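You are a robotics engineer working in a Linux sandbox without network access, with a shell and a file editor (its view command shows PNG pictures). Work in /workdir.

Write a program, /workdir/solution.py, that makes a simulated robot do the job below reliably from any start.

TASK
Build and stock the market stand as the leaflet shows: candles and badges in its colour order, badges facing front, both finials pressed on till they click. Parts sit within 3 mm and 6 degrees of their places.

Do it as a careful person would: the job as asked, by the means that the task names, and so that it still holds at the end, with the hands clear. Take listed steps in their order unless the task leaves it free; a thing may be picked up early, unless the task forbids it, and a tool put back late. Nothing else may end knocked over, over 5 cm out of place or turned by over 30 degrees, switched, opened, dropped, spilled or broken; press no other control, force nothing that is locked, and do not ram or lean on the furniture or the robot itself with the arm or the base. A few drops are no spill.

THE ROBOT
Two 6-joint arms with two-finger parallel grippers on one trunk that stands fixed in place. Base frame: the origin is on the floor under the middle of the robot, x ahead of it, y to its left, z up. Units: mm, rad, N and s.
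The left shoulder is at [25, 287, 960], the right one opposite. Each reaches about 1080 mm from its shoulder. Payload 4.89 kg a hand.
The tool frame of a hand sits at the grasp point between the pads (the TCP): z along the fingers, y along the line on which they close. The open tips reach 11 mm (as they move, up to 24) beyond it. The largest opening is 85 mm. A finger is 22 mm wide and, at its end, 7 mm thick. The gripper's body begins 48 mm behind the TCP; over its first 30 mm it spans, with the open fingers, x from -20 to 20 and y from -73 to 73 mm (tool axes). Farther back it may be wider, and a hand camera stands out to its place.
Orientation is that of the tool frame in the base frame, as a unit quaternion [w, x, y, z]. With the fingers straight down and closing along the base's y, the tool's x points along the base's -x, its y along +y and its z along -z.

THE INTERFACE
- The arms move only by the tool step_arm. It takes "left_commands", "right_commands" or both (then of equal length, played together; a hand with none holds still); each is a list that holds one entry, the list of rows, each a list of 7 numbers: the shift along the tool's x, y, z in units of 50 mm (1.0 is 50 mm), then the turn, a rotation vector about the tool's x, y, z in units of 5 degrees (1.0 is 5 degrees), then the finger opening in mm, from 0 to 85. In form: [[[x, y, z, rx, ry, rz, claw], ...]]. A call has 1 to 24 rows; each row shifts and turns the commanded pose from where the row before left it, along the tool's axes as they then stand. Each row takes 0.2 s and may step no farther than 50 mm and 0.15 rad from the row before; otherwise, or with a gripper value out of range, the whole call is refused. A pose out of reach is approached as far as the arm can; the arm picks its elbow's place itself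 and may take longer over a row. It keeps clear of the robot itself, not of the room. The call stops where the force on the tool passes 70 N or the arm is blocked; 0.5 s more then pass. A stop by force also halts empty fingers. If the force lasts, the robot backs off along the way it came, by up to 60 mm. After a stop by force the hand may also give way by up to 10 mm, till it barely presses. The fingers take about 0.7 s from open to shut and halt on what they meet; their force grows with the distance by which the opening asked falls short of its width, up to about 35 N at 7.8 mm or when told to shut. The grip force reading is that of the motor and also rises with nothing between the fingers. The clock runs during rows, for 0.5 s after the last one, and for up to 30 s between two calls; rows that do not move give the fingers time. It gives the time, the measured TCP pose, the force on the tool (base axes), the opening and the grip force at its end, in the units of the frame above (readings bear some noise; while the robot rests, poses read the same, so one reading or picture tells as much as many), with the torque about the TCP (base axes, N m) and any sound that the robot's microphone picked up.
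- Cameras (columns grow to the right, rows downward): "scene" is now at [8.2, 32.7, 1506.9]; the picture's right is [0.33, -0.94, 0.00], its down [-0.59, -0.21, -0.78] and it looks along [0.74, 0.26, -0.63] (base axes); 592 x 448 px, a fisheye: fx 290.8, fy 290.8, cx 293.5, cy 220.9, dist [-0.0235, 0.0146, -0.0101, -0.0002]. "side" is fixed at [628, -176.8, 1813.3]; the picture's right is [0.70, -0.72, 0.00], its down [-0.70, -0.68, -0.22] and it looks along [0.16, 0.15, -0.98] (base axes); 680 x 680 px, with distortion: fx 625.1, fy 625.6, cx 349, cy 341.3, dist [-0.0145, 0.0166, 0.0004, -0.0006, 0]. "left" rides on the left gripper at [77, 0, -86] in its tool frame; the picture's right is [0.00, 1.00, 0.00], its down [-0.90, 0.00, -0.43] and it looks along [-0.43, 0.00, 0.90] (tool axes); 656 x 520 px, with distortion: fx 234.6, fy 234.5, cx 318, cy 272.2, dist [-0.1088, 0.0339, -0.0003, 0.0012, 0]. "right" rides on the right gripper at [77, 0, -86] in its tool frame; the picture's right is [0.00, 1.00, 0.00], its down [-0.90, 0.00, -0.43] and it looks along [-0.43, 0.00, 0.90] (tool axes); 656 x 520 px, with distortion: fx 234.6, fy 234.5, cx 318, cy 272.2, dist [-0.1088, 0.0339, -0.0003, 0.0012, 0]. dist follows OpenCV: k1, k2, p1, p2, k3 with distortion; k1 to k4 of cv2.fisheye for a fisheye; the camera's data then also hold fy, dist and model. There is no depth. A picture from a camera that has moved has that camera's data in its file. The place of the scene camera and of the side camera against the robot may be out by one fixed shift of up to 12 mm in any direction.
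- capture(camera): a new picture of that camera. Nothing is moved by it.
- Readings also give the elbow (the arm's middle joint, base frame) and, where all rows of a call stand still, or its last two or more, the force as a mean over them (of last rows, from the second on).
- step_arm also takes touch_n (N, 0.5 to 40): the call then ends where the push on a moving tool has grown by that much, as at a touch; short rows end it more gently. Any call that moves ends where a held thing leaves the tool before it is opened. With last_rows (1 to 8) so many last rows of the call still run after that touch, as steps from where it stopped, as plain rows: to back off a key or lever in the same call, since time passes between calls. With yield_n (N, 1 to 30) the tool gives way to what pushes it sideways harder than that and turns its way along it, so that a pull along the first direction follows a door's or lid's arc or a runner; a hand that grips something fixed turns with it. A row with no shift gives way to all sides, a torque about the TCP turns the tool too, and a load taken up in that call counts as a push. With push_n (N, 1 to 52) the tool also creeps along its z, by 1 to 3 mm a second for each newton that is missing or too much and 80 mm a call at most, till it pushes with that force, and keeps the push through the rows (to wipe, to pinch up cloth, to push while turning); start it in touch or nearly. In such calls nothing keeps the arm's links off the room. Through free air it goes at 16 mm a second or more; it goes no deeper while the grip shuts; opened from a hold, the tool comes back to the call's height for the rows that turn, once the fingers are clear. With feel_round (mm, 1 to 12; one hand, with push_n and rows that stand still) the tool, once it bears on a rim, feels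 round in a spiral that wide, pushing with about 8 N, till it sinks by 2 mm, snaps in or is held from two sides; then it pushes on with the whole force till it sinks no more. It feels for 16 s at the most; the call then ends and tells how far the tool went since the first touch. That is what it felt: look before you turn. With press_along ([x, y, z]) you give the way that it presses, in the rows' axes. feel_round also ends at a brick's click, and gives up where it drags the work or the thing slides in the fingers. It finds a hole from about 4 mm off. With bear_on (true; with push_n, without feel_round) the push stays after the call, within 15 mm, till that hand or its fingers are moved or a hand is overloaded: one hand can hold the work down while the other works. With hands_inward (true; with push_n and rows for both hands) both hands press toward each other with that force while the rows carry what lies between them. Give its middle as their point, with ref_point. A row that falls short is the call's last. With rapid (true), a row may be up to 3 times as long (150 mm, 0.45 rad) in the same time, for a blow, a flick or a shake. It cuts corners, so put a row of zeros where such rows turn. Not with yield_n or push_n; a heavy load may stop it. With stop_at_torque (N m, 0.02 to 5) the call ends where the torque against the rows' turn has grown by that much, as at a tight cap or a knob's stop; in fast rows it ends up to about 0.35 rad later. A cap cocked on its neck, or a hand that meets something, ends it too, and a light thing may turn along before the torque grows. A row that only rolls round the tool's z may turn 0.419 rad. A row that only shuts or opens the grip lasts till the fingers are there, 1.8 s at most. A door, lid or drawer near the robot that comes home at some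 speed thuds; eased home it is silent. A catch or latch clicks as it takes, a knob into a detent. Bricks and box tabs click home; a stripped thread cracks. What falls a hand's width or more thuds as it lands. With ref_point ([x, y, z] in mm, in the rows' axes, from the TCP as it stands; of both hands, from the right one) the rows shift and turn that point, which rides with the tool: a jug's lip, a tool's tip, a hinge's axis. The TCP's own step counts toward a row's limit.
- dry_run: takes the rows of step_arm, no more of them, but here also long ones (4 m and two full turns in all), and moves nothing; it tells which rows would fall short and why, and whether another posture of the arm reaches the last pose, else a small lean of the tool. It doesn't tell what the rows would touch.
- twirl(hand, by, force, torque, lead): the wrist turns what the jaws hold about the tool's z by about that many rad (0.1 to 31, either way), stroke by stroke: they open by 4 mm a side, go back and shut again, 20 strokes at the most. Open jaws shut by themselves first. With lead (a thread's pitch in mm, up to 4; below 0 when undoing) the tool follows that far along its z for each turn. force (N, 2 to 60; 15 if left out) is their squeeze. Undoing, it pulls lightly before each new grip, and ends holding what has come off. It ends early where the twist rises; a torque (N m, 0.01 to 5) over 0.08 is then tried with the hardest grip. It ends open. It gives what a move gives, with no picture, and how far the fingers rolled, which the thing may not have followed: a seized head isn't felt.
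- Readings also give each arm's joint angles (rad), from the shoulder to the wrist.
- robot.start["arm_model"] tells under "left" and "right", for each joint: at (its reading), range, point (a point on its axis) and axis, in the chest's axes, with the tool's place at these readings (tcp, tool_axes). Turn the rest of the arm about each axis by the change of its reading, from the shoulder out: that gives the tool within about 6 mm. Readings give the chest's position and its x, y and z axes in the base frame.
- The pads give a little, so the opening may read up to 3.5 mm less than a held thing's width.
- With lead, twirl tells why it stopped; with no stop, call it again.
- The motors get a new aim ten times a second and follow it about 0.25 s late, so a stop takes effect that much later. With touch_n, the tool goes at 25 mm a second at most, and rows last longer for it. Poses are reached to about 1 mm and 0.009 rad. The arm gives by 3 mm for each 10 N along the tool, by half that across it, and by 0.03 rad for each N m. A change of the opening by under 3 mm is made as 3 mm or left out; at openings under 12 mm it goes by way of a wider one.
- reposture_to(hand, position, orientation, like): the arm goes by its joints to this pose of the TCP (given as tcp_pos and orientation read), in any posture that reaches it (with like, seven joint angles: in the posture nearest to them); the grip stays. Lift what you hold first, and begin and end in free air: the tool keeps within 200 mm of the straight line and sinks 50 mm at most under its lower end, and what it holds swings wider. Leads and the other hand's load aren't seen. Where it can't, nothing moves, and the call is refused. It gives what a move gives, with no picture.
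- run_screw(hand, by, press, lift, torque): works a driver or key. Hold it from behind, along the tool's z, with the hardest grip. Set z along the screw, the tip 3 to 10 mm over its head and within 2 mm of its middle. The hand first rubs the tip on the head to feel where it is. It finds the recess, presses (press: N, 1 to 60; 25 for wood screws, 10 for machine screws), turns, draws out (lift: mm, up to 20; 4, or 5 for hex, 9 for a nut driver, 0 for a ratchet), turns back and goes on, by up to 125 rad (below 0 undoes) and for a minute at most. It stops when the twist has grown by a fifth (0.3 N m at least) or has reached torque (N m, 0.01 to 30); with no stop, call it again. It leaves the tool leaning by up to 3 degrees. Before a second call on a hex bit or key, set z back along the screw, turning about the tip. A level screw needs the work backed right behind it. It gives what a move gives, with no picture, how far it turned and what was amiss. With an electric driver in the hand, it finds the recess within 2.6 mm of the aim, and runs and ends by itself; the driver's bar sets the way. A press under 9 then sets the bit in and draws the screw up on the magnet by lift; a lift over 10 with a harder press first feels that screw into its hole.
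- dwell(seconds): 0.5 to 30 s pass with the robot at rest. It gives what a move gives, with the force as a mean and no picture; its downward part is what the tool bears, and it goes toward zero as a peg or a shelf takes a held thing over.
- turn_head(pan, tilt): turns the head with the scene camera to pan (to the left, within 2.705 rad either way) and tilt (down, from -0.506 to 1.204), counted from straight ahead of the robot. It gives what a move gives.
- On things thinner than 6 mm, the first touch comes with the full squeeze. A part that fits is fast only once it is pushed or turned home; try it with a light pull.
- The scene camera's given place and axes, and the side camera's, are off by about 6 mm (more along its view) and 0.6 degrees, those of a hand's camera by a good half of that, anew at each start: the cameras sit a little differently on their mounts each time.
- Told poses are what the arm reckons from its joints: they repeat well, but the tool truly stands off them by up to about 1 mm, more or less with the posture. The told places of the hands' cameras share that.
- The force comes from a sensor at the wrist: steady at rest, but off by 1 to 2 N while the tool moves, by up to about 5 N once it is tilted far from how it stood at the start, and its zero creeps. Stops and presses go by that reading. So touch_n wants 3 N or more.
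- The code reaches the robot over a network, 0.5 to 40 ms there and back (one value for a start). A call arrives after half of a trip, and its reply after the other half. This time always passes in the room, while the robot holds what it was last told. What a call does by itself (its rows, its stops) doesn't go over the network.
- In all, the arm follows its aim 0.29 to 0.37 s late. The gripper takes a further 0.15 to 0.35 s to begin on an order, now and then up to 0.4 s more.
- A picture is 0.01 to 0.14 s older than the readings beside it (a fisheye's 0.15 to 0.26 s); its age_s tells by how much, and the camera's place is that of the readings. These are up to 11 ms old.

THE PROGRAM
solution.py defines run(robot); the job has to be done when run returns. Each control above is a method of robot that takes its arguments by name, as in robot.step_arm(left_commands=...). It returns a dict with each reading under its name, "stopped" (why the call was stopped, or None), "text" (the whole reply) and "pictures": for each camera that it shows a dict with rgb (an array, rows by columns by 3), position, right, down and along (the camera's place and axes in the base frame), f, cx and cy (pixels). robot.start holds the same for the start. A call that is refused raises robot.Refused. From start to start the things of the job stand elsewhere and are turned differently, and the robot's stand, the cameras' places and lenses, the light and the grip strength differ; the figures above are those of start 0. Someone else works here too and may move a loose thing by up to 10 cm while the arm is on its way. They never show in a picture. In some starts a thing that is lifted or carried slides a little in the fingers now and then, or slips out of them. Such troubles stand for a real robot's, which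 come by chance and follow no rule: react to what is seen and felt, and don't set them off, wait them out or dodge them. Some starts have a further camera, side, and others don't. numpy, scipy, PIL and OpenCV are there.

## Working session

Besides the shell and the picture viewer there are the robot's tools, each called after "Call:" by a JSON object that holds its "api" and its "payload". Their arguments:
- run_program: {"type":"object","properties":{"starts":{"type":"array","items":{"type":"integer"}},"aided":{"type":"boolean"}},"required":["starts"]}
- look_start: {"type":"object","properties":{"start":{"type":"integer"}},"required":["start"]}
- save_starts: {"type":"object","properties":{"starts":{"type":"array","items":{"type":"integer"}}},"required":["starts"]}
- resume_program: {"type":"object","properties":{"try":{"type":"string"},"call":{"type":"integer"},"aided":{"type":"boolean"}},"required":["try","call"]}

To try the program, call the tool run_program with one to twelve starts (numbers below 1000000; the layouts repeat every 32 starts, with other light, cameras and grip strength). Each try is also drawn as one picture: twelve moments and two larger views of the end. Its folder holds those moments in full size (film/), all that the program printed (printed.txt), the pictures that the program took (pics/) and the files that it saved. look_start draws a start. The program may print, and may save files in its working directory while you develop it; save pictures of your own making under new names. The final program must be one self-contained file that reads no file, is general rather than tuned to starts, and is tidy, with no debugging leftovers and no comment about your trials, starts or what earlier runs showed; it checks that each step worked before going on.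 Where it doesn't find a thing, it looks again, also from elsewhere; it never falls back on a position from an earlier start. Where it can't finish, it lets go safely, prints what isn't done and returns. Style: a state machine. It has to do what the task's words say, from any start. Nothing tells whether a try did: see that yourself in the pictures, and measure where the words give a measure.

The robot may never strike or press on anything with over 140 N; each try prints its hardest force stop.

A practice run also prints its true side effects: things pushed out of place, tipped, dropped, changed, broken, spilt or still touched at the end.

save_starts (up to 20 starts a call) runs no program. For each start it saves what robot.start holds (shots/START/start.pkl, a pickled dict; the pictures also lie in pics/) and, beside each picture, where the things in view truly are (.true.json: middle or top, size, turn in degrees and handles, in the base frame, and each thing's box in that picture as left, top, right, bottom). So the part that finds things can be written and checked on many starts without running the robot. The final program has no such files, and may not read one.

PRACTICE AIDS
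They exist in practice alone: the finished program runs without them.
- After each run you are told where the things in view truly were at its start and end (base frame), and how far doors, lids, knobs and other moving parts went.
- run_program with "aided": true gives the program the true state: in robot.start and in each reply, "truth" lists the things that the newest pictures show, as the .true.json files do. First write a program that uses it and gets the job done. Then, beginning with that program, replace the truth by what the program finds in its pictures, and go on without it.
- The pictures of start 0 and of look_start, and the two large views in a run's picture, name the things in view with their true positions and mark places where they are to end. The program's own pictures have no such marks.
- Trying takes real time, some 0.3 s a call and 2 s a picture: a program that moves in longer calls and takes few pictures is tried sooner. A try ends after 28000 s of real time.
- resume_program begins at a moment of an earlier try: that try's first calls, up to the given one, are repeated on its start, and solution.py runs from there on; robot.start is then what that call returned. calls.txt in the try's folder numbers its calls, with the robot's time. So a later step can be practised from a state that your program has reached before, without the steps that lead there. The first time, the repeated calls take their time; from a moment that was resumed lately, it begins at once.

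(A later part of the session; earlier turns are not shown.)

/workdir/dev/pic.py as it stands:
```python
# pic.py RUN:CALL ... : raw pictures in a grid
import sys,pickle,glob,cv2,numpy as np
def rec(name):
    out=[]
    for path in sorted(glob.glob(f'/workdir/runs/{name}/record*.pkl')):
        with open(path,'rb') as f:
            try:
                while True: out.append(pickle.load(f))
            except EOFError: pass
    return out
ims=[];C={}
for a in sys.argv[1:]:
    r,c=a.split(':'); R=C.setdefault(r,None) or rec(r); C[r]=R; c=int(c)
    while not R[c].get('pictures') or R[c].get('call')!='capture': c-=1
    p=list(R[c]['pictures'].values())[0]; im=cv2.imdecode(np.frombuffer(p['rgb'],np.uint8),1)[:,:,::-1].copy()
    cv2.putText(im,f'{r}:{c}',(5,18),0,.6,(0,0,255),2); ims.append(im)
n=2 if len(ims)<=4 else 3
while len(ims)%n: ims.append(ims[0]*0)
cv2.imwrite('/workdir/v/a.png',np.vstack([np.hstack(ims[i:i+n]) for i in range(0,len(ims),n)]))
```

Call:
{"api": "run_program", "payload": {"starts": [124,125,126,127,128,129,130,131]}}

```text
start 124: the program ran to its end; ended at 358 s after 232 calls; force stops 0; side effects: none; picture: runs/012_start124/film.png
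truly, at the start (base frame, mm): stall stand base middle [873.0, 49.0, 750.0], turned 105.0 degrees; stepped side middle [950.0, -290.0, 794.0], turned -90.0 degrees; stepped side middle [950.0, -345.0, 794.0], turned -90.0 degrees; badge shelf middle [850.0, 340.0, 762.0], turned 0.0 degrees; candle shelf middle [881.0, 420.0, 762.0], turned -178.0 degrees; badge card middle [757.0, -226.0, 772.0], turned -90.0 degrees; badge card middle [757.0, -342.0, 772.0], turned -90.0 degrees; badge card middle [757.0, -168.0, 772.0], turned -90.0 degrees; badge card middle [757.0, -284.0, 772.0], turned -90.0 degrees; stall candle middle [825.0, -284.0, 786.0], turned -90.0 degrees; stall candle middle [825.0, -168.0, 786.0], turned -90.0 degrees; stall candle middle [825.0, -342.0, 786.0], turned -90.0 degrees; stall candle middle [825.0, -226.0, 786.0], turned -90.0 degrees; sign post middle [995.0, -165.0, 809.0], turned -90.0 degrees; sign post middle [995.0, -225.0, 809.0], turned -90.0 degrees; stall sign middle [850.0, 265.0, 774.0], turned 0.0 degrees
truly, at the end (base frame, mm): stall stand base middle [751.0, 51.0, 750.0], turned -77.0 degrees; stepped side middle [723.0, 173.0, 798.0], turned -77.0 degrees; stepped side middle [780.0, -71.0, 798.0], turned -77.0 degrees; badge shelf middle [781.0, 57.0, 838.0], turned -77.0 degrees; candle shelf middle [723.0, 44.0, 802.0], turned 103.0 degrees; badge card middle [757.0, -226.0, 772.0], turned -90.0 degrees; badge card middle [757.0, -342.0, 772.0], turned -90.0 degrees; badge card middle [757.0, -168.0, 772.0], turned -90.0 degrees; badge card middle [757.0, -284.0, 772.0], turned -90.0 degrees; stall candle middle [825.0, -284.0, 786.0], turned -90.0 degrees; stall candle middle [825.0, -168.0, 786.0], turned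 -90.0 degrees; stall candle middle [825.0, -342.0, 786.0], turned -90.0 degrees; stall candle middle [825.0, -226.0, 786.0], turned -90.0 degrees; sign post middle [995.0, -165.0, 809.0], turned -90.0 degrees; sign post middle [995.0, -225.0, 809.0], turned -90.0 degrees; stall sign middle [850.0, 265.0, 774.0], turned 0.0 degrees
The leaflet shows the badges blue, orange, purple, green and the candles yellow, purple, green, red.
teal badge shelf: dev drop
Not done: no click was heard from 2 finial(s).
{'calls': 232, 't': 357.9, 'pics': 50} 524 36

start 125: the program ran to its end; ended at 368 s after 243 calls; force stops 0; side effects: none; picture: runs/012_start125/film.png
truly, at the start (base frame, mm): stall stand base middle [818.0, 34.0, 750.0], turned 176.0 degrees; stepped side middle [951.0, -352.0, 794.0], turned -93.0 degrees; stepped side middle [948.0, -407.0, 794.0], turned -93.0 degrees; badge shelf middle [850.0, 290.0, 762.0], turned 0.0 degrees; candle shelf middle [850.0, 380.0, 762.0], turned 0.0 degrees; badge card middle [763.0, -277.0, 772.0], turned -93.0 degrees; badge card middle [756.0, -393.0, 772.0], turned -93.0 degrees; badge card middle [766.0, -219.0, 772.0], turned -93.0 degrees; badge card middle [759.0, -335.0, 772.0], turned -93.0 degrees; stall candle middle [827.0, -339.0, 786.0], turned -93.0 degrees; stall candle middle [833.0, -223.0, 786.0], turned -93.0 degrees; stall candle middle [824.0, -397.0, 786.0], turned -93.0 degrees; stall candle middle [830.0, -281.0, 786.0], turned -93.0 degrees; sign post middle [1003.0, -229.0, 809.0], turned -93.0 degrees; sign post middle [1000.0, -289.0, 809.0], turned -93.0 degrees; stall sign middle [850.0, 215.0, 774.0], turned 0.0 degrees
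truly, at the end (base frame, mm): stall stand base middle [806.0, -5.0, 750.0], turned -94.0 degrees; stepped side middle [816.0, 120.0, 798.0], turned -94.0 degrees; stepped side middle [799.0, -130.0, 798.0], turned -94.0 degrees; badge shelf middle [837.0, -7.0, 838.0], turned -94.0 degrees; candle shelf middle [777.0, -3.0, 802.0], turned -94.0 degrees; badge card middle [763.0, -277.0, 772.0], turned -93.0 degrees; badge card middle [756.0, -393.0, 772.0], turned -93.0 degrees; badge card middle [766.0, -220.0, 772.0], turned -93.0 degrees; badge card middle [759.0, -335.0, 772.0], turned -93.0 degrees; stall candle middle [827.0, -339.0, 786.0], turned -93.0 degrees; stall candle middle [834.0, -223.0, 786.0], turned -93.0 degrees; stall candle middle [824.0, -397.0, 786.0], turned -93.0 degrees; stall candle middle [830.0, -281.0, 786.0], turned -93.0 degrees; sign post middle [1003.0, -230.0, 809.0], turned -93.0 degrees; sign post middle [1000.0, -290.0, 809.0], turned -93.0 degrees; stall sign middle [850.0, 215.0, 774.0], turned 0.0 degrees
at the start: the badges in the tray cannot be told apart
The leaflet shows the badges blue, orange, purple, green and the candles yellow, purple, green, red.
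at the start: the base is not where it was
pink candle shelf: dev drop
Not done: no click was heard from 2 finial(s).
{'calls': 243, 't': 368.2, 'pics': 58} 526 41

start 126: the program ran to its end; ended at 337 s after 235 calls; force stops 0; side effects: none; picture: runs/012_start126/film.png
truly, at the start (base frame, mm): stall stand base middle [797.0, 118.0, 750.0], turned 37.0 degrees; stepped side middle [881.0, -254.0, 794.0], turned -93.0 degrees; stepped side middle [878.0, -308.0, 794.0], turned -93.0 degrees; badge shelf middle [800.0, 390.0, 762.0], turned 0.0 degrees; candle shelf middle [800.0, 480.0, 762.0], turned 0.0 degrees; badge card middle [691.0, -180.0, 772.0], turned -93.0 degrees; badge card middle [686.0, -296.0, 772.0], turned -93.0 degrees; badge card middle [694.0, -123.0, 772.0], turned -93.0 degrees; badge card middle [689.0, -238.0, 772.0], turned -93.0 degrees; stall candle middle [756.0, -242.0, 786.0], turned -93.0 degrees; stall candle middle [762.0, -126.0, 786.0], turned -93.0 degrees; stall candle middle [753.0, -300.0, 786.0], turned -93.0 degrees; stall candle middle [759.0, -184.0, 786.0], turned -93.0 degrees; sign post middle [932.0, -131.0, 809.0], turned -93.0 degrees; sign post middle [929.0, -191.0, 809.0], turned -93.0 degrees; stall sign middle [800.0, 315.0, 774.0], turned 0.0 degrees
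truly, at the end (base frame, mm): stall stand base middle [736.0, 46.0, 750.0], turned -3.0 degrees; stepped side middle [861.0, 41.0, 798.0], turned -3.0 degrees; stepped side middle [611.0, 54.0, 798.0], turned -3.0 degrees; badge shelf middle [737.0, 78.0, 838.0], turned -3.0 degrees; candle shelf middle [734.0, 18.0, 802.0], turned -3.0 degrees; badge card middle [691.0, -180.0, 772.0], turned -93.0 degrees; badge card middle [686.0, -296.0, 772.0], turned -93.0 degrees; badge card middle [694.0, -122.0, 772.0], turned -93.0 degrees; badge card middle [688.0, -238.0, 772.0], turned -93.0 degrees; stall candle middle [756.0, -242.0, 786.0], turned -93.0 degrees; stall candle middle [762.0, -126.0, 786.0], turned -93.0 degrees; stall candle middle [753.0, -300.0, 786.0], turned -93.0 degrees; stall candle middle [759.0, -184.0, 786.0], turned -93.0 degrees; sign post middle [932.0, -131.0, 809.0], turned -93.0 degrees; sign post middle [929.0, -191.0, 809.0], turned -93.0 degrees; stall sign middle [800.0, 315.0, 774.0], turned 0.0 degrees
The leaflet shows the badges blue, orange, purple, green and the candles yellow, purple, green, red.
brown side: dev drop
Not done: no click was heard from 2 finial(s).
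{'calls': 235, 't': 337.0, 'pics': 49} 486 31

start 127: the program ran to its end; ended at 486 s after 332 calls; force stops 0; side effects: none; picture: runs/012_start127/film.png
truly, at the start (base frame, mm): stall stand base middle [739.0, 56.0, 750.0], turned -139.0 degrees; stepped side middle [900.0, -290.0, 794.0], turned -90.0 degrees; stepped side middle [900.0, -345.0, 794.0], turned -90.0 degrees; badge shelf middle [796.0, 331.0, 762.0], turned -1.0 degrees; candle shelf middle [798.0, 421.0, 762.0], turned -1.0 degrees; badge card middle [707.0, -226.0, 772.0], turned -90.0 degrees; badge card middle [707.0, -342.0, 772.0], turned -90.0 degrees; badge card middle [707.0, -168.0, 772.0], turned -90.0 degrees; badge card middle [707.0, -284.0, 772.0], turned -90.0 degrees; stall candle middle [775.0, -284.0, 786.0], turned -90.0 degrees; stall candle middle [775.0, -168.0, 786.0], turned -90.0 degrees; stall candle middle [775.0, -342.0, 786.0], turned -90.0 degrees; stall candle middle [775.0, -226.0, 786.0], turned -90.0 degrees; sign post middle [945.0, -165.0, 809.0], turned -90.0 degrees; sign post middle [945.0, -225.0, 809.0], turned -90.0 degrees; stall sign middle [794.0, 256.0, 774.0], turned -1.0 degrees
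truly, at the end (base frame, mm): stall stand base middle [728.0, 35.0, 750.0], turned -90.0 degrees; stepped side middle [1108.0, -90.0, 811.0], turned -90.0 degrees; stepped side middle [730.0, 160.0, 798.0], turned -90.0 degrees; badge shelf middle [796.0, 331.0, 762.0], turned -1.0 degrees; candle shelf middle [798.0, 421.0, 762.0], turned -1.0 degrees; badge card middle [707.0, -226.0, 772.0], turned -90.0 degrees; badge card middle [707.0, -342.0, 772.0], turned -90.0 degrees; badge card middle [707.0, -168.0, 772.0], turned -90.0 degrees; badge card middle [707.0, -284.0, 772.0], turned -90.0 degrees; stall candle middle [775.0, -284.0, 786.0], turned -90.0 degrees; stall candle middle [775.0, -168.0, 786.0], turned -90.0 degrees; stall candle middle [775.0, -342.0, 786.0], turned -90.0 degrees; stall candle middle [775.0, -226.0, 786.0], turned -90.0 degrees; sign post middle [945.0, -165.0, 809.0], turned -90.0 degrees; sign post middle [945.0, -225.0, 809.0], turned -90.0 degrees; stall sign middle [794.0, 256.0, 774.0], turned -1.0 degrees
The leaflet shows the badges blue, orange, purple, green and the candles yellow, purple, green, red.
brown side: dev drop
brown side: the side is not where it was
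brown side: the part is not to be seen
brown side: the part is not to be seen
brown side: the part is not to be seen
brown side: the part is not to be seen
brown side: the part is not to be seen
Not done: brown side, pink candle shelf, teal badge shelf, blue badge, orange badge, purple badge, green badge, yellow candle, purple candle, green candle, red candle, amber post, amber post, cream sign, red finial, red finial
{'calls': 332, 't': 486.0, 'pics': 92} 637 75

start 128: the program ran to its end; ended at 283 s after 190 calls; force stops 0; side effects: none; picture: runs/012_start128/film.png
truly, at the start (base frame, mm): stall stand base middle [777.0, -14.0, 750.0], turned 99.0 degrees; stepped side middle [950.0, -340.0, 794.0], turned -90.0 degrees; stepped side middle [950.0, -395.0, 794.0], turned -90.0 degrees; badge shelf middle [847.0, 276.0, 762.0], turned -1.0 degrees; candle shelf middle [849.0, 366.0, 762.0], turned -1.0 degrees; badge card middle [757.0, -276.0, 772.0], turned -90.0 degrees; badge card middle [757.0, -392.0, 772.0], turned -90.0 degrees; badge card middle [757.0, -218.0, 772.0], turned -90.0 degrees; badge card middle [757.0, -334.0, 772.0], turned -90.0 degrees; stall candle middle [825.0, -334.0, 786.0], turned -90.0 degrees; stall candle middle [825.0, -218.0, 786.0], turned -90.0 degrees; stall candle middle [825.0, -392.0, 786.0], turned -90.0 degrees; stall candle middle [825.0, -276.0, 786.0], turned -90.0 degrees; sign post middle [995.0, -215.0, 809.0], turned -90.0 degrees; sign post middle [995.0, -275.0, 809.0], turned -90.0 degrees; stall sign middle [846.0, 201.0, 774.0], turned -1.0 degrees
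truly, at the end (base frame, mm): stall stand base middle [724.0, 5.0, 750.0], turned 91.0 degrees; stepped side middle [722.0, 130.0, 798.0], turned 91.0 degrees; stepped side middle [726.0, -120.0, 798.0], turned 91.0 degrees; badge shelf middle [693.0, 4.0, 838.0], turned -89.0 degrees; candle shelf middle [754.0, 5.0, 802.0], turned -89.0 degrees; badge card middle [757.0, -276.0, 772.0], turned -90.0 degrees; badge card middle [757.0, -392.0, 772.0], turned -90.0 degrees; badge card middle [757.0, -218.0, 772.0], turned -90.0 degrees; badge card middle [757.0, -334.0, 772.0], turned -90.0 degrees; stall candle middle [825.0, -335.0, 786.0], turned -90.0 degrees; stall candle middle [825.0, -219.0, 786.0], turned -90.0 degrees; stall candle middle [825.0, -393.0, 786.0], turned -90.0 degrees; stall candle middle [825.0, -277.0, 786.0], turned -90.0 degrees; sign post middle [995.0, -216.0, 809.0], turned -90.0 degrees; sign post middle [995.0, -276.0, 809.0], turned -90.0 degrees; stall sign middle [846.0, 201.0, 774.0], turned -1.0 degrees
The leaflet shows the badges blue, orange, purple, green and the candles yellow, purple, green, red.
pink candle shelf: dev drop
Not done: no click was heard from 2 finial(s).
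{'calls': 190, 't': 282.5, 'pics': 43} 416 20

start 129: the program ran to its end; ended at 335 s after 223 calls; force stops 0; side effects: none; picture: runs/012_start129/film.png
truly, at the start (base frame, mm): stall stand base middle [717.0, -5.0, 750.0], turned 88.0 degrees; stepped side middle [887.0, -343.0, 794.0], turned -90.0 degrees; stepped side middle [887.0, -398.0, 794.0], turned -90.0 degrees; badge shelf middle [755.0, 275.0, 762.0], turned 175.0 degrees; candle shelf middle [707.0, 382.0, 762.0], turned -6.0 degrees; badge card middle [695.0, -277.0, 772.0], turned -90.0 degrees; badge card middle [694.0, -393.0, 772.0], turned -90.0 degrees; badge card middle [696.0, -219.0, 772.0], turned -90.0 degrees; badge card middle [695.0, -335.0, 772.0], turned -90.0 degrees; stall candle middle [762.0, -336.0, 786.0], turned -90.0 degrees; stall candle middle [763.0, -220.0, 786.0], turned -90.0 degrees; stall candle middle [762.0, -394.0, 786.0], turned -90.0 degrees; stall candle middle [763.0, -278.0, 786.0], turned -90.0 degrees; sign post middle [933.0, -218.0, 809.0], turned -90.0 degrees; sign post middle [933.0, -278.0, 809.0], turned -90.0 degrees; stall sign middle [683.0, 201.0, 771.0], turned -179.0 degrees
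truly, at the end (base frame, mm): stall stand base middle [717.0, -5.0, 750.0], turned 88.0 degrees; stepped side middle [720.0, 120.0, 798.0], turned 88.0 degrees; stepped side middle [712.0, -130.0, 798.0], turned 88.0 degrees; badge shelf middle [686.0, -4.0, 838.0], turned 88.0 degrees; candle shelf middle [746.0, -6.0, 802.0], turned -92.0 degrees; badge card middle [695.0, -277.0, 772.0], turned -90.0 degrees; badge card middle [694.0, -393.0, 772.0], turned -90.0 degrees; badge card middle [696.0, -219.0, 772.0], turned -90.0 degrees; badge card middle [695.0, -335.0, 772.0], turned -90.0 degrees; stall candle middle [762.0, -336.0, 786.0], turned -90.0 degrees; stall candle middle [763.0, -220.0, 786.0], turned -90.0 degrees; stall candle middle [762.0, -394.0, 786.0], turned -90.0 degrees; stall candle middle [763.0, -278.0, 786.0], turned -90.0 degrees; sign post middle [933.0, -218.0, 809.0], turned -90.0 degrees; sign post middle [933.0, -278.0, 809.0], turned -90.0 degrees; stall sign middle [683.0, 201.0, 771.0], turned -179.0 degrees
The leaflet shows the badges blue, orange, purple, green and the candles yellow, purple, green, red.
brown side: dev drop
Not done: no click was heard from 2 finial(s).
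{'calls': 223, 't': 335.4, 'pics': 51} 496 36

start 130: the program ran to its end; ended at 311 s after 207 calls; force stops 0; side effects: none; picture: runs/012_start130/film.png
truly, at the start (base frame, mm): stall stand base middle [725.0, 0.0, 750.0], turned 67.0 degrees; stepped side middle [911.0, -349.0, 794.0], turned -90.0 degrees; stepped side middle [911.0, -404.0, 794.0], turned -90.0 degrees; badge shelf middle [792.0, 272.0, 762.0], turned 177.0 degrees; candle shelf middle [875.0, 373.0, 761.0], turned -179.0 degrees; badge card middle [718.0, -284.0, 772.0], turned -90.0 degrees; badge card middle [718.0, -400.0, 772.0], turned -90.0 degrees; badge card middle [719.0, -226.0, 772.0], turned -90.0 degrees; badge card middle [718.0, -342.0, 772.0], turned -90.0 degrees; stall candle middle [786.0, -343.0, 786.0], turned -90.0 degrees; stall candle middle [786.0, -227.0, 786.0], turned -90.0 degrees; stall candle middle [786.0, -401.0, 786.0], turned -90.0 degrees; stall candle middle [786.0, -285.0, 786.0], turned -90.0 degrees; sign post middle [956.0, -224.0, 809.0], turned -90.0 degrees; sign post middle [956.0, -284.0, 809.0], turned -90.0 degrees; stall sign middle [759.0, 210.0, 771.0], turned 179.0 degrees
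truly, at the end (base frame, mm): stall stand base middle [725.0, 0.0, 750.0], turned 67.0 degrees; stepped side middle [675.0, -114.0, 798.0], turned 67.0 degrees; stepped side middle [773.0, 116.0, 798.0], turned 67.0 degrees; badge shelf middle [697.0, 13.0, 838.0], turned -113.0 degrees; candle shelf middle [751.0, -11.0, 802.0], turned -113.0 degrees; badge card middle [718.0, -284.0, 772.0], turned -90.0 degrees; badge card middle [718.0, -400.0, 772.0], turned -90.0 degrees; badge card middle [719.0, -226.0, 772.0], turned -90.0 degrees; badge card middle [718.0, -342.0, 772.0], turned -90.0 degrees; stall candle middle [786.0, -343.0, 786.0], turned -90.0 degrees; stall candle middle [786.0, -227.0, 786.0], turned -90.0 degrees; stall candle middle [786.0, -401.0, 786.0], turned -90.0 degrees; stall candle middle [786.0, -285.0, 786.0], turned -90.0 degrees; sign post middle [956.0, -224.0, 809.0], turned -90.0 degrees; sign post middle [956.0, -284.0, 809.0], turned -90.0 degrees; stall sign middle [759.0, 210.0, 771.0], turned 179.0 degrees
The leaflet shows the badges blue, orange, purple, green and the candles yellow, purple, green, red.
brown side: dev drop
Not done: no click was heard from 2 finial(s).
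{'calls': 207, 't': 311.0, 'pics': 45} 460 28

start 131: the program ran to its end; ended at 506 s after 357 calls; force stops 0; side effects: none; picture: runs/012_start131/film.png
truly, at the start (base frame, mm): stall stand base middle [796.0, 59.0, 750.0], turned 43.0 degrees; stepped side middle [891.0, -303.0, 794.0], turned -94.0 degrees; stepped side middle [887.0, -358.0, 794.0], turned -94.0 degrees; badge shelf middle [803.0, 334.0, 762.0], turned 0.0 degrees; candle shelf middle [877.0, 423.0, 761.0], turned 179.0 degrees; badge card middle [703.0, -225.0, 772.0], turned -94.0 degrees; badge card middle [695.0, -341.0, 772.0], turned -94.0 degrees; badge card middle [708.0, -168.0, 772.0], turned -94.0 degrees; badge card middle [699.0, -283.0, 772.0], turned -94.0 degrees; stall candle middle [767.0, -288.0, 786.0], turned -94.0 degrees; stall candle middle [775.0, -172.0, 786.0], turned -94.0 degrees; stall candle middle [763.0, -346.0, 786.0], turned -94.0 degrees; stall candle middle [771.0, -230.0, 786.0], turned -94.0 degrees; sign post middle [945.0, -182.0, 809.0], turned -94.0 degrees; sign post middle [941.0, -242.0, 809.0], turned -94.0 degrees; stall sign middle [804.0, 259.0, 774.0], turned 0.0 degrees
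truly, at the end (base frame, mm): stall stand base middle [766.0, 48.0, 750.0], turned -40.0 degrees; stepped side middle [672.0, 130.0, 798.0], turned -40.0 degrees; stepped side middle [862.0, -33.0, 798.0], turned -40.0 degrees; badge shelf middle [786.0, 72.0, 838.0], turned -41.0 degrees; candle shelf middle [747.0, 26.0, 802.0], turned 139.0 degrees; badge card middle [703.0, -225.0, 772.0], turned -94.0 degrees; badge card middle [695.0, -341.0, 772.0], turned -94.0 degrees; badge card middle [708.0, -168.0, 772.0], turned -94.0 degrees; badge card middle [699.0, -283.0, 772.0], turned -94.0 degrees; stall candle middle [767.0, -288.0, 786.0], turned -94.0 degrees; stall candle middle [775.0, -173.0, 786.0], turned -94.0 degrees; stall candle middle [762.0, -346.0, 786.0], turned -94.0 degrees; stall candle middle [771.0, -230.0, 786.0], turned -94.0 degrees; sign post middle [945.0, -182.0, 809.0], turned -94.0 degrees; sign post middle [941.0, -242.0, 809.0], turned -94.0 degrees; stall sign middle [804.0, 259.0, 774.0], turned 0.0 degrees
The leaflet shows the badges blue, orange, purple, green and the candles yellow, purple, green, red.
brown side: dev drop
brown side: the part is not to be seen
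brown side: the part is not to be seen
brown side: the part is not to be seen
brown side: the part is not to be seen
Not done: no click was heard from 2 finial(s).
{'calls': 357, 't': 505.7, 'pics': 94} 720 69
```

```bash
cd /workdir && for s in 126 127 129 130 131; do echo == $s; awk '/DROP /{f=1} /== pink/{exit} f' runs/012_start$s/log.txt | grep -v 'state\|^\. \|> \|again' | cut -c1-170| sed 's/; the commanded.*//; s/  */ /g; s/ p[0-9]*\]/]/' | head -19; done; grep -h "badge \[" runs/012*/log.txt | cut -c1-100
```

```text
== 126
[113 163s] DROP brown side 68 [ 880.7 -253.4 879.7]
[115 166s] TROUBLE bring dev drop
[133 187s] search [ 886.3 -252.6 881.7] 0.16 (68, 489)
[144 204s] found [ 879.8 -253.4 794.6] [0. 0. 1.] [ 0.1 1. -0. ]
[144 204s] == brown side right [ 0. 24. 0.] 1.0 base
[153 222s] grasp 8.9 [ 0.1 0.1 -0.4] [-1.5 -0. 0.8]
[158 231s] sight part [ 0.7 -0.1 -1.8 -0.1 -0. 0. ] (67, 70) root [ 0.2 -0. 0.1] 0.9
[160 233s] sight part [ 0.8 -0. 0.3 0. -1.4 -0. ] (66, 72) root [-0.2 0.3 0. ] 0.84
[162 238s] sink 8 [-0.2 5.1 11.9] TOUCH [-0.2 -0.7 2.2]
[163 238s] sight part [ 0. -0.1 0.2 0. -0.2 -0. ] (61, 72) root [ 0.1 -0.4 0.1] 0.88
[163 238s] gauge [-0.1 -0.2 0.1 -0. -0. -0.1] off [-0.5 5.2 12. -0.1 -0. 0.1] (59, 72)
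[168 244s] sink 9 [ 0.1 -0.5 -0.9] [-2.1 -1.8 7.1]
[174 251s] verify [ 0.2 0.3 -0.1 -0.1 -0. 0.2] (80, 95) 1.0
== 127
[87 131s] DROP brown side 30 [821.3 -85.8 960.3]
[89 134s] TROUBLE bring dev drop
[109 157s] search [ 828.5 -100.6 952.3] 0.09 (21, 200)
[116 170s] found [ 622.7 -112.4 834.8] [-0.8 -0. -0.6] [ 0.6 -0. -0.8]
[116 170s] == brown side right [ 0. 16. 0.] 0.1 base
[126 190s] grasp 8.9 [ 0.1 0.4 -0.3] [-0.4 0.4 -0.2]
[131 198s] sight part [ 1.3 -0.4 0.2 0. -0.9 0.2] (69, 72) root [ 0.5 -0.4 -0.1] 0.98
[133 203s] sink 8 [ 0.2 5.5 13.4] TOUCH [-0.2 -0.2 1.7]
[134 203s] sight part [ 0.2 -0.1 1.5 -0. -0.3 -0.1] (67, 72) root [-0.1 0.2 -0. ] 0.94
[134 203s] gauge [ 0.3 -0.2 -0.9 -0. 0.1 -0.1] off [ 0.1 5.7 12. -0. 0.1 -0.5] (67, 72)
[139 209s] sink 9 [ 0.4 0.3 -0.8] [-2.7 -2. 7.8]
[143 214s] verify [-0. 0.4 0. -0. -0.1 -0. ] (97, 115) 1.0
[143 214s] == brown side right [90. 60. 0.] 7.1 tray
[147 223s] spot [ 5.3 -2.8 10.2 -0. 4.3 -0.1] 0.09 (7, 77) 0.0
[147 223s] TROUBLE approach the side is not where it was
[160 244s] search [ 612.3 -101.2 832.7] 0.02 (6, 502)
[184 274s] TROUBLE search the part is not to be seen
[194 294s] search [ 612.8 -100.4 832.8] 0.02 (4, 503)
[219 326s] TROUBLE search the part is not to be seen
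== 129
[49 75s] DROP brown side 68 [ 887.4 -342.6 878.8]
[51 78s] TROUBLE bring dev drop
[69 102s] search [ 887.7 -344.1 882.1] 0.25 (83, 492)
[106 154s] found [ 888.2 -344.9 791.5] [-0. 0. 1.] [-0. 1. -0.]
[106 154s] == brown side right [ 0. 16. 0.] 2.5 base
[115 174s] grasp 8.8 [-0.1 -0.1 -0.2] [-0.2 -0.2 -0.2]
[120 185s] sight part [-0.1 -0. -1.2 -0.1 -0.4 -0. ] (72, 76) root [ 0.1 -0.2 -0. ] 0.96
[122 190s] sink 8 [ 0.2 5.7 11. ] TOUCH [ 0.4 -0.8 0.2]
[123 190s] sight part [ 1.3 -0. 0.3 0.2 -1.8 -0.1] (69, 76) root [ 0.1 -0.1 -0.1] 0.96
[123 190s] gauge [ 0.3 -0.1 1.3 0.2 0.2 -0.1] off [-0. 5.7 12. 0. 0. -0. ] (62, 72)
[128 197s] sink 9 [ 0.1 -0.3 -0.2] TOUCH [0.1 0. 0.9]
[132 202s] verify [ 0. 0.1 -0.5 0.4 -0.3 0.1] (112, 119) 1.0
[132 202s] == brown side right [ 0. -0. 0.] 0.8 base
[136 209s] spot [ 0.2 2.8 1.6 0.9 -1.2 -0.2] 0.98 (116, 118) 1.0
[142 217s] grasp 8.8 [-0.4 0.9 -0.2] [ 0.7 0.6 -0.3]
[147 227s] sight part [-0.5 0.1 -1.1 0.1 1.3 -0.1] (47, 48) root [ 0. -0.3 0.1] 0.93
[150 230s] sight part [-0. -0. 0. -0. 0. 0.] (48, 48) root [-0.2 0.2 0. ] 0.97
[152 235s] sink 8 [0.4 5.7 8.6] TOUCH [ 0.1 -1.7 0.9]
[153 235s] sight part [-0.1 -0.1 0.3 -0. -0.2 -0. ] (38, 46) root [ 0.1 0.1 -0. ] 0.94
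== 130
[79 125s] DROP brown side 64 [ 830.3 -128. 946.8]
[81 128s] TROUBLE bring dev drop
[100 155s] search [ 834.6 -123.4 951.7] 0.07 (29, 261)
[109 170s] found [ 830.7 -129. 789.8] [-0. 0. 1.] [-1. 0.1 -0. ]
[109 170s] == brown side right [180. 16. 0.] 0.5 base
[118 190s] grasp 8.9 [-0.1 -0.3 0.2] [ 0.1 -0.6 0.1]
[122 196s] sight part [-0.2 -0.4 1. -0.2 0.4 -0.2] (73, 76) root [-0.3 0.2 -0. ] 0.92
[124 197s] sight part [ 0.3 0.1 -0.5 0. -0.5 -0. ] (73, 76) root [-0. -0.5 -0. ] 0.97
[126 202s] sink 8 [-0.3 5. 12.1] TOUCH [-0.8 -0.4 1.6]
[127 202s] sight part [ 0.6 0.2 0.7 0.2 -0.1 -0. ] (67, 76) root [ 0.3 0.1 -0.2] 0.97
[127 202s] gauge [ 0.2 0.2 -0. 0.3 0. -0. ] off [ 0.5 5.7 12. 0.2 -0. 0.3] (70, 76)
[131 207s] sink 9 [-0.4 -0.7 10. ] [-2. -0.2 3.3]
[135 212s] sink 8 [ 0.3 5.3 11.8] TOUCH [-0.8 -0.5 1.6]
[136 212s] sight part [ 0.5 0.1 1. 0.1 -0. 0. ] (69, 76) root [ 0. -0.2 -0. ] 0.98
[136 212s] gauge [ 0. 0. 0. 0.2 -0. 0. ] off [ 0.6 5.6 12. 0.4 -0. -0.1] (70, 76)
[142 220s] sink 9 [ 0.6 -0. -0.1] [-1.5 -2. 7.8]
[148 226s] verify [ 0.5 -0.3 -0.2 -0.3 0.4 -0.1] (79, 108) 0.98
== 131
[65 101s] DROP brown side 41 [ 885.7 -357.5 853.3]
[67 104s] TROUBLE bring dev drop
[87 141s] search [ 886.6 -357.5 854. ] 0.62 (95, 458)
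[113 174s] TROUBLE search the part is not to be seen
[126 194s] search [ 891. -356.3 841. ] 0.71 (135, 461)
[152 226s] TROUBLE search the part is not to be seen
[165 247s] search [ 891.8 -356.3 819.7] 0.91 (200, 477)
[190 277s] TROUBLE search the part is not to be seen
[203 299s] search [ 887.9 -357.6 796.6] 1.0 (228, 376)
[229 332s] TROUBLE search the part is not to be seen
[241 352s] search [ 886.5 -357.5 793.8] 1.0 (365, 372)
[241 352s] == brown side right [ 0. 24. 0.] 0.6 base
[250 364s] grasp 8.7 [-0.3 0.5 -0.4] [0.1 0.7 0.1]
[255 373s] sight part [ 0.2 0. -2.9 -0. 0.3 0. ] (65, 70) root [-0.5 -0.1 -0.1] 0.96
[257 378s] sink 8 [ 0.3 5.5 12.3] TOUCH [0.1 0.9 1.7]
[258 378s] sight part [-0.2 0.1 -0.7 0.1 -0.1 -0.1] (69, 70) root [ 0.5 -0.1 0. ] 0.94
[258 378s] gauge [-0.5 0. 0.2 0.2 -0. -0.1] off [-0. 5.4 12. -0.1 0. 0. ] (63, 70)
[263 384s] sink 9 [0.7 0.4 0.1] [-1.9 -1. 7.7]
[267 389s] verify [ 0.1 0. -0. -0.1 0.1 -0.1] (98, 118) 1.0
[21 27s p7] badge ['purple', 'blue', 'green', 'orange'] 0.33
[22 26s p7] badge ['purple', 'blue', 'green', 'orange'] 0.09
[42 51s p14] badge ['purple', 'blue', 'green', 'orange'] 0.22
[21 25s p7] badge ['purple', 'blue', 'green', 'orange'] 0.36
[21 26s p7] badge ['purple', 'blue', 'green', 'orange'] 0.4
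[20 26s p7] badge ['purple', 'blue', 'green', 'orange'] 0.32
[21 26s p7] badge ['purple', 'blue', 'green', 'orange'] 0.39
[21 25s p7] badge ['purple', 'blue', 'green', 'orange'] 0.39
[21 25s p7] badge ['purple', 'blue', 'green', 'orange'] 0.39
```

```bash
cd /workdir && python dev/pic.py 012_start127:109 012_start127:116 012_start131:87 012_start131:84 012_start129:69 012_start130:109; python - <<'E'
import cv2
im=cv2.imread('/workdir/v/a.png'); cv2.imwrite('/workdir/v/a.png',cv2.resize(im,None,fx=.75,fy=.75,interpolation=cv2.INTER_AREA))
E
grep -A13 "search \[" runs/012_start131/log.txt | head -14 | cut -c1-150;  awk '/search \[/{f=1} /found/{exit} f' runs/012_start127/log.txt | cut -c1-150 | sed -n '1p;2~4p'
```

```text
[87 141s p24] search [ 886.6 -357.5  854. ] 0.62 (95, 458)
. [87 141s p24]   seek [ 894.3 -470.6  908. ] [-0.4 -0.1 -0.9] [-0.1  1.  -0.1] (61, 204) 0.84 9.7
. [87 141s p24]   seek [ 895.8 -471.6  905.6] [0.4 0.  0.9] [ 0.1 -1.  -0. ] (42, 244) 0.61 5.3
. [87 141s p24]   seek [ 896.3 -472.7  905.6] [0.4 0.  0.9] [-0.1  1.   0. ] (50, 257) 0.72 5.4
. [87 141s p24]   seek [ 896.3 -471.6  906.5] [-0.4 -0.1 -0.9] [ 0.1 -1.   0. ] (44, 236) 0.71 9.8
. [87 141s p24]   seek [ 897.2 -474.2  910. ] [ 0.9  0.  -0.5] [ 0. -1.  0.] (65, 201) 0.82 8.9
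. [87 141s p24]   seek [ 896.6 -474.5  910.6] [-0.9 -0.1  0.5] [-0.1  1.   0. ] (51, 213) 0.81 7.0
. [87 141s p24]   seek [ 897.8 -475.9  909.8] [-0.9 -0.1  0.5] [ 0.1 -1.  -0. ] (61, 244) 0.74 7.1
. [87 141s p24]   seek [ 895.  -472.7  911.5] [ 0.9  0.  -0.5] [-0.1  1.  -0. ] (52, 204) 0.68 8.8
. [87 141s p24]   seek [ 891.6 -335.3  810.1] [0.1 0.7 0.7] [-0.3 -0.7  0.7] (93, 513) 0.74 1.9
. [87 141s p24]   seek [ 891.2 -334.1  805.7] [-0.1 -0.7 -0.7] [ 0.2  0.6 -0.7] (102, 470) 0.63 6.9
. [87 141s p24]   seek [ 891.4 -333.8  805.5] [-0.1 -0.7 -0.7] [-0.3 -0.6  0.7] (78, 471) 0.69 6.9
. [87 141s p24]   seek [ 888.2 -333.   809.9] [0.1 0.7 0.7] [ 0.3  0.7 -0.7] (110, 505) 0.67 2.0
. [113 174s p31]   seek [1126.  -640.3  763.2] [ 0.1 -0.6  0.8] [-0.6  0.7  0.5] (171, 450) 0.99 15.1
[109 157s p27] search [ 828.5 -100.6  952.3] 0.09 (21, 200)
. [109 157s p27]   seek [ 656.2 -142.2  865.4] [ 0.4 -0.6  0.7] [ 0.9 -0.  -0.5] (60, 293) 0.87 8.7
. [109 157s p27]   seek [ 633.3 -125.5  832.4] [-0.4 -0.7 -0.6] [-0.9 -0.   0.5] (82, 255) 0.8 11.0
. [109 157s p27]   seek [ 623.1 -112.8  834.3] [-0.8 -0.  -0.6] [-0.6  0.   0.8] (104, 246) 0.83 10.7
. [116 170s p30]   seek [ 529.9 -124.4  738. ] [-0.5  0.2 -0.9] [ 0.8 -0.3 -0.5] (76, 555) 0.73 5.6
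. [116 170s p30]   seek [546.2 -98.1 731.1] [ 0.5 -0.6  0.6] [ 0.8  0.  -0.6] (69, 630) 0.68 10.4
. [116 170s p30]   seek [ 530.  -122.1  742.9] [-0.5  0.1 -0.9] [ 0.8 -0.3 -0.5] (65, 552) 0.79 5.5
```

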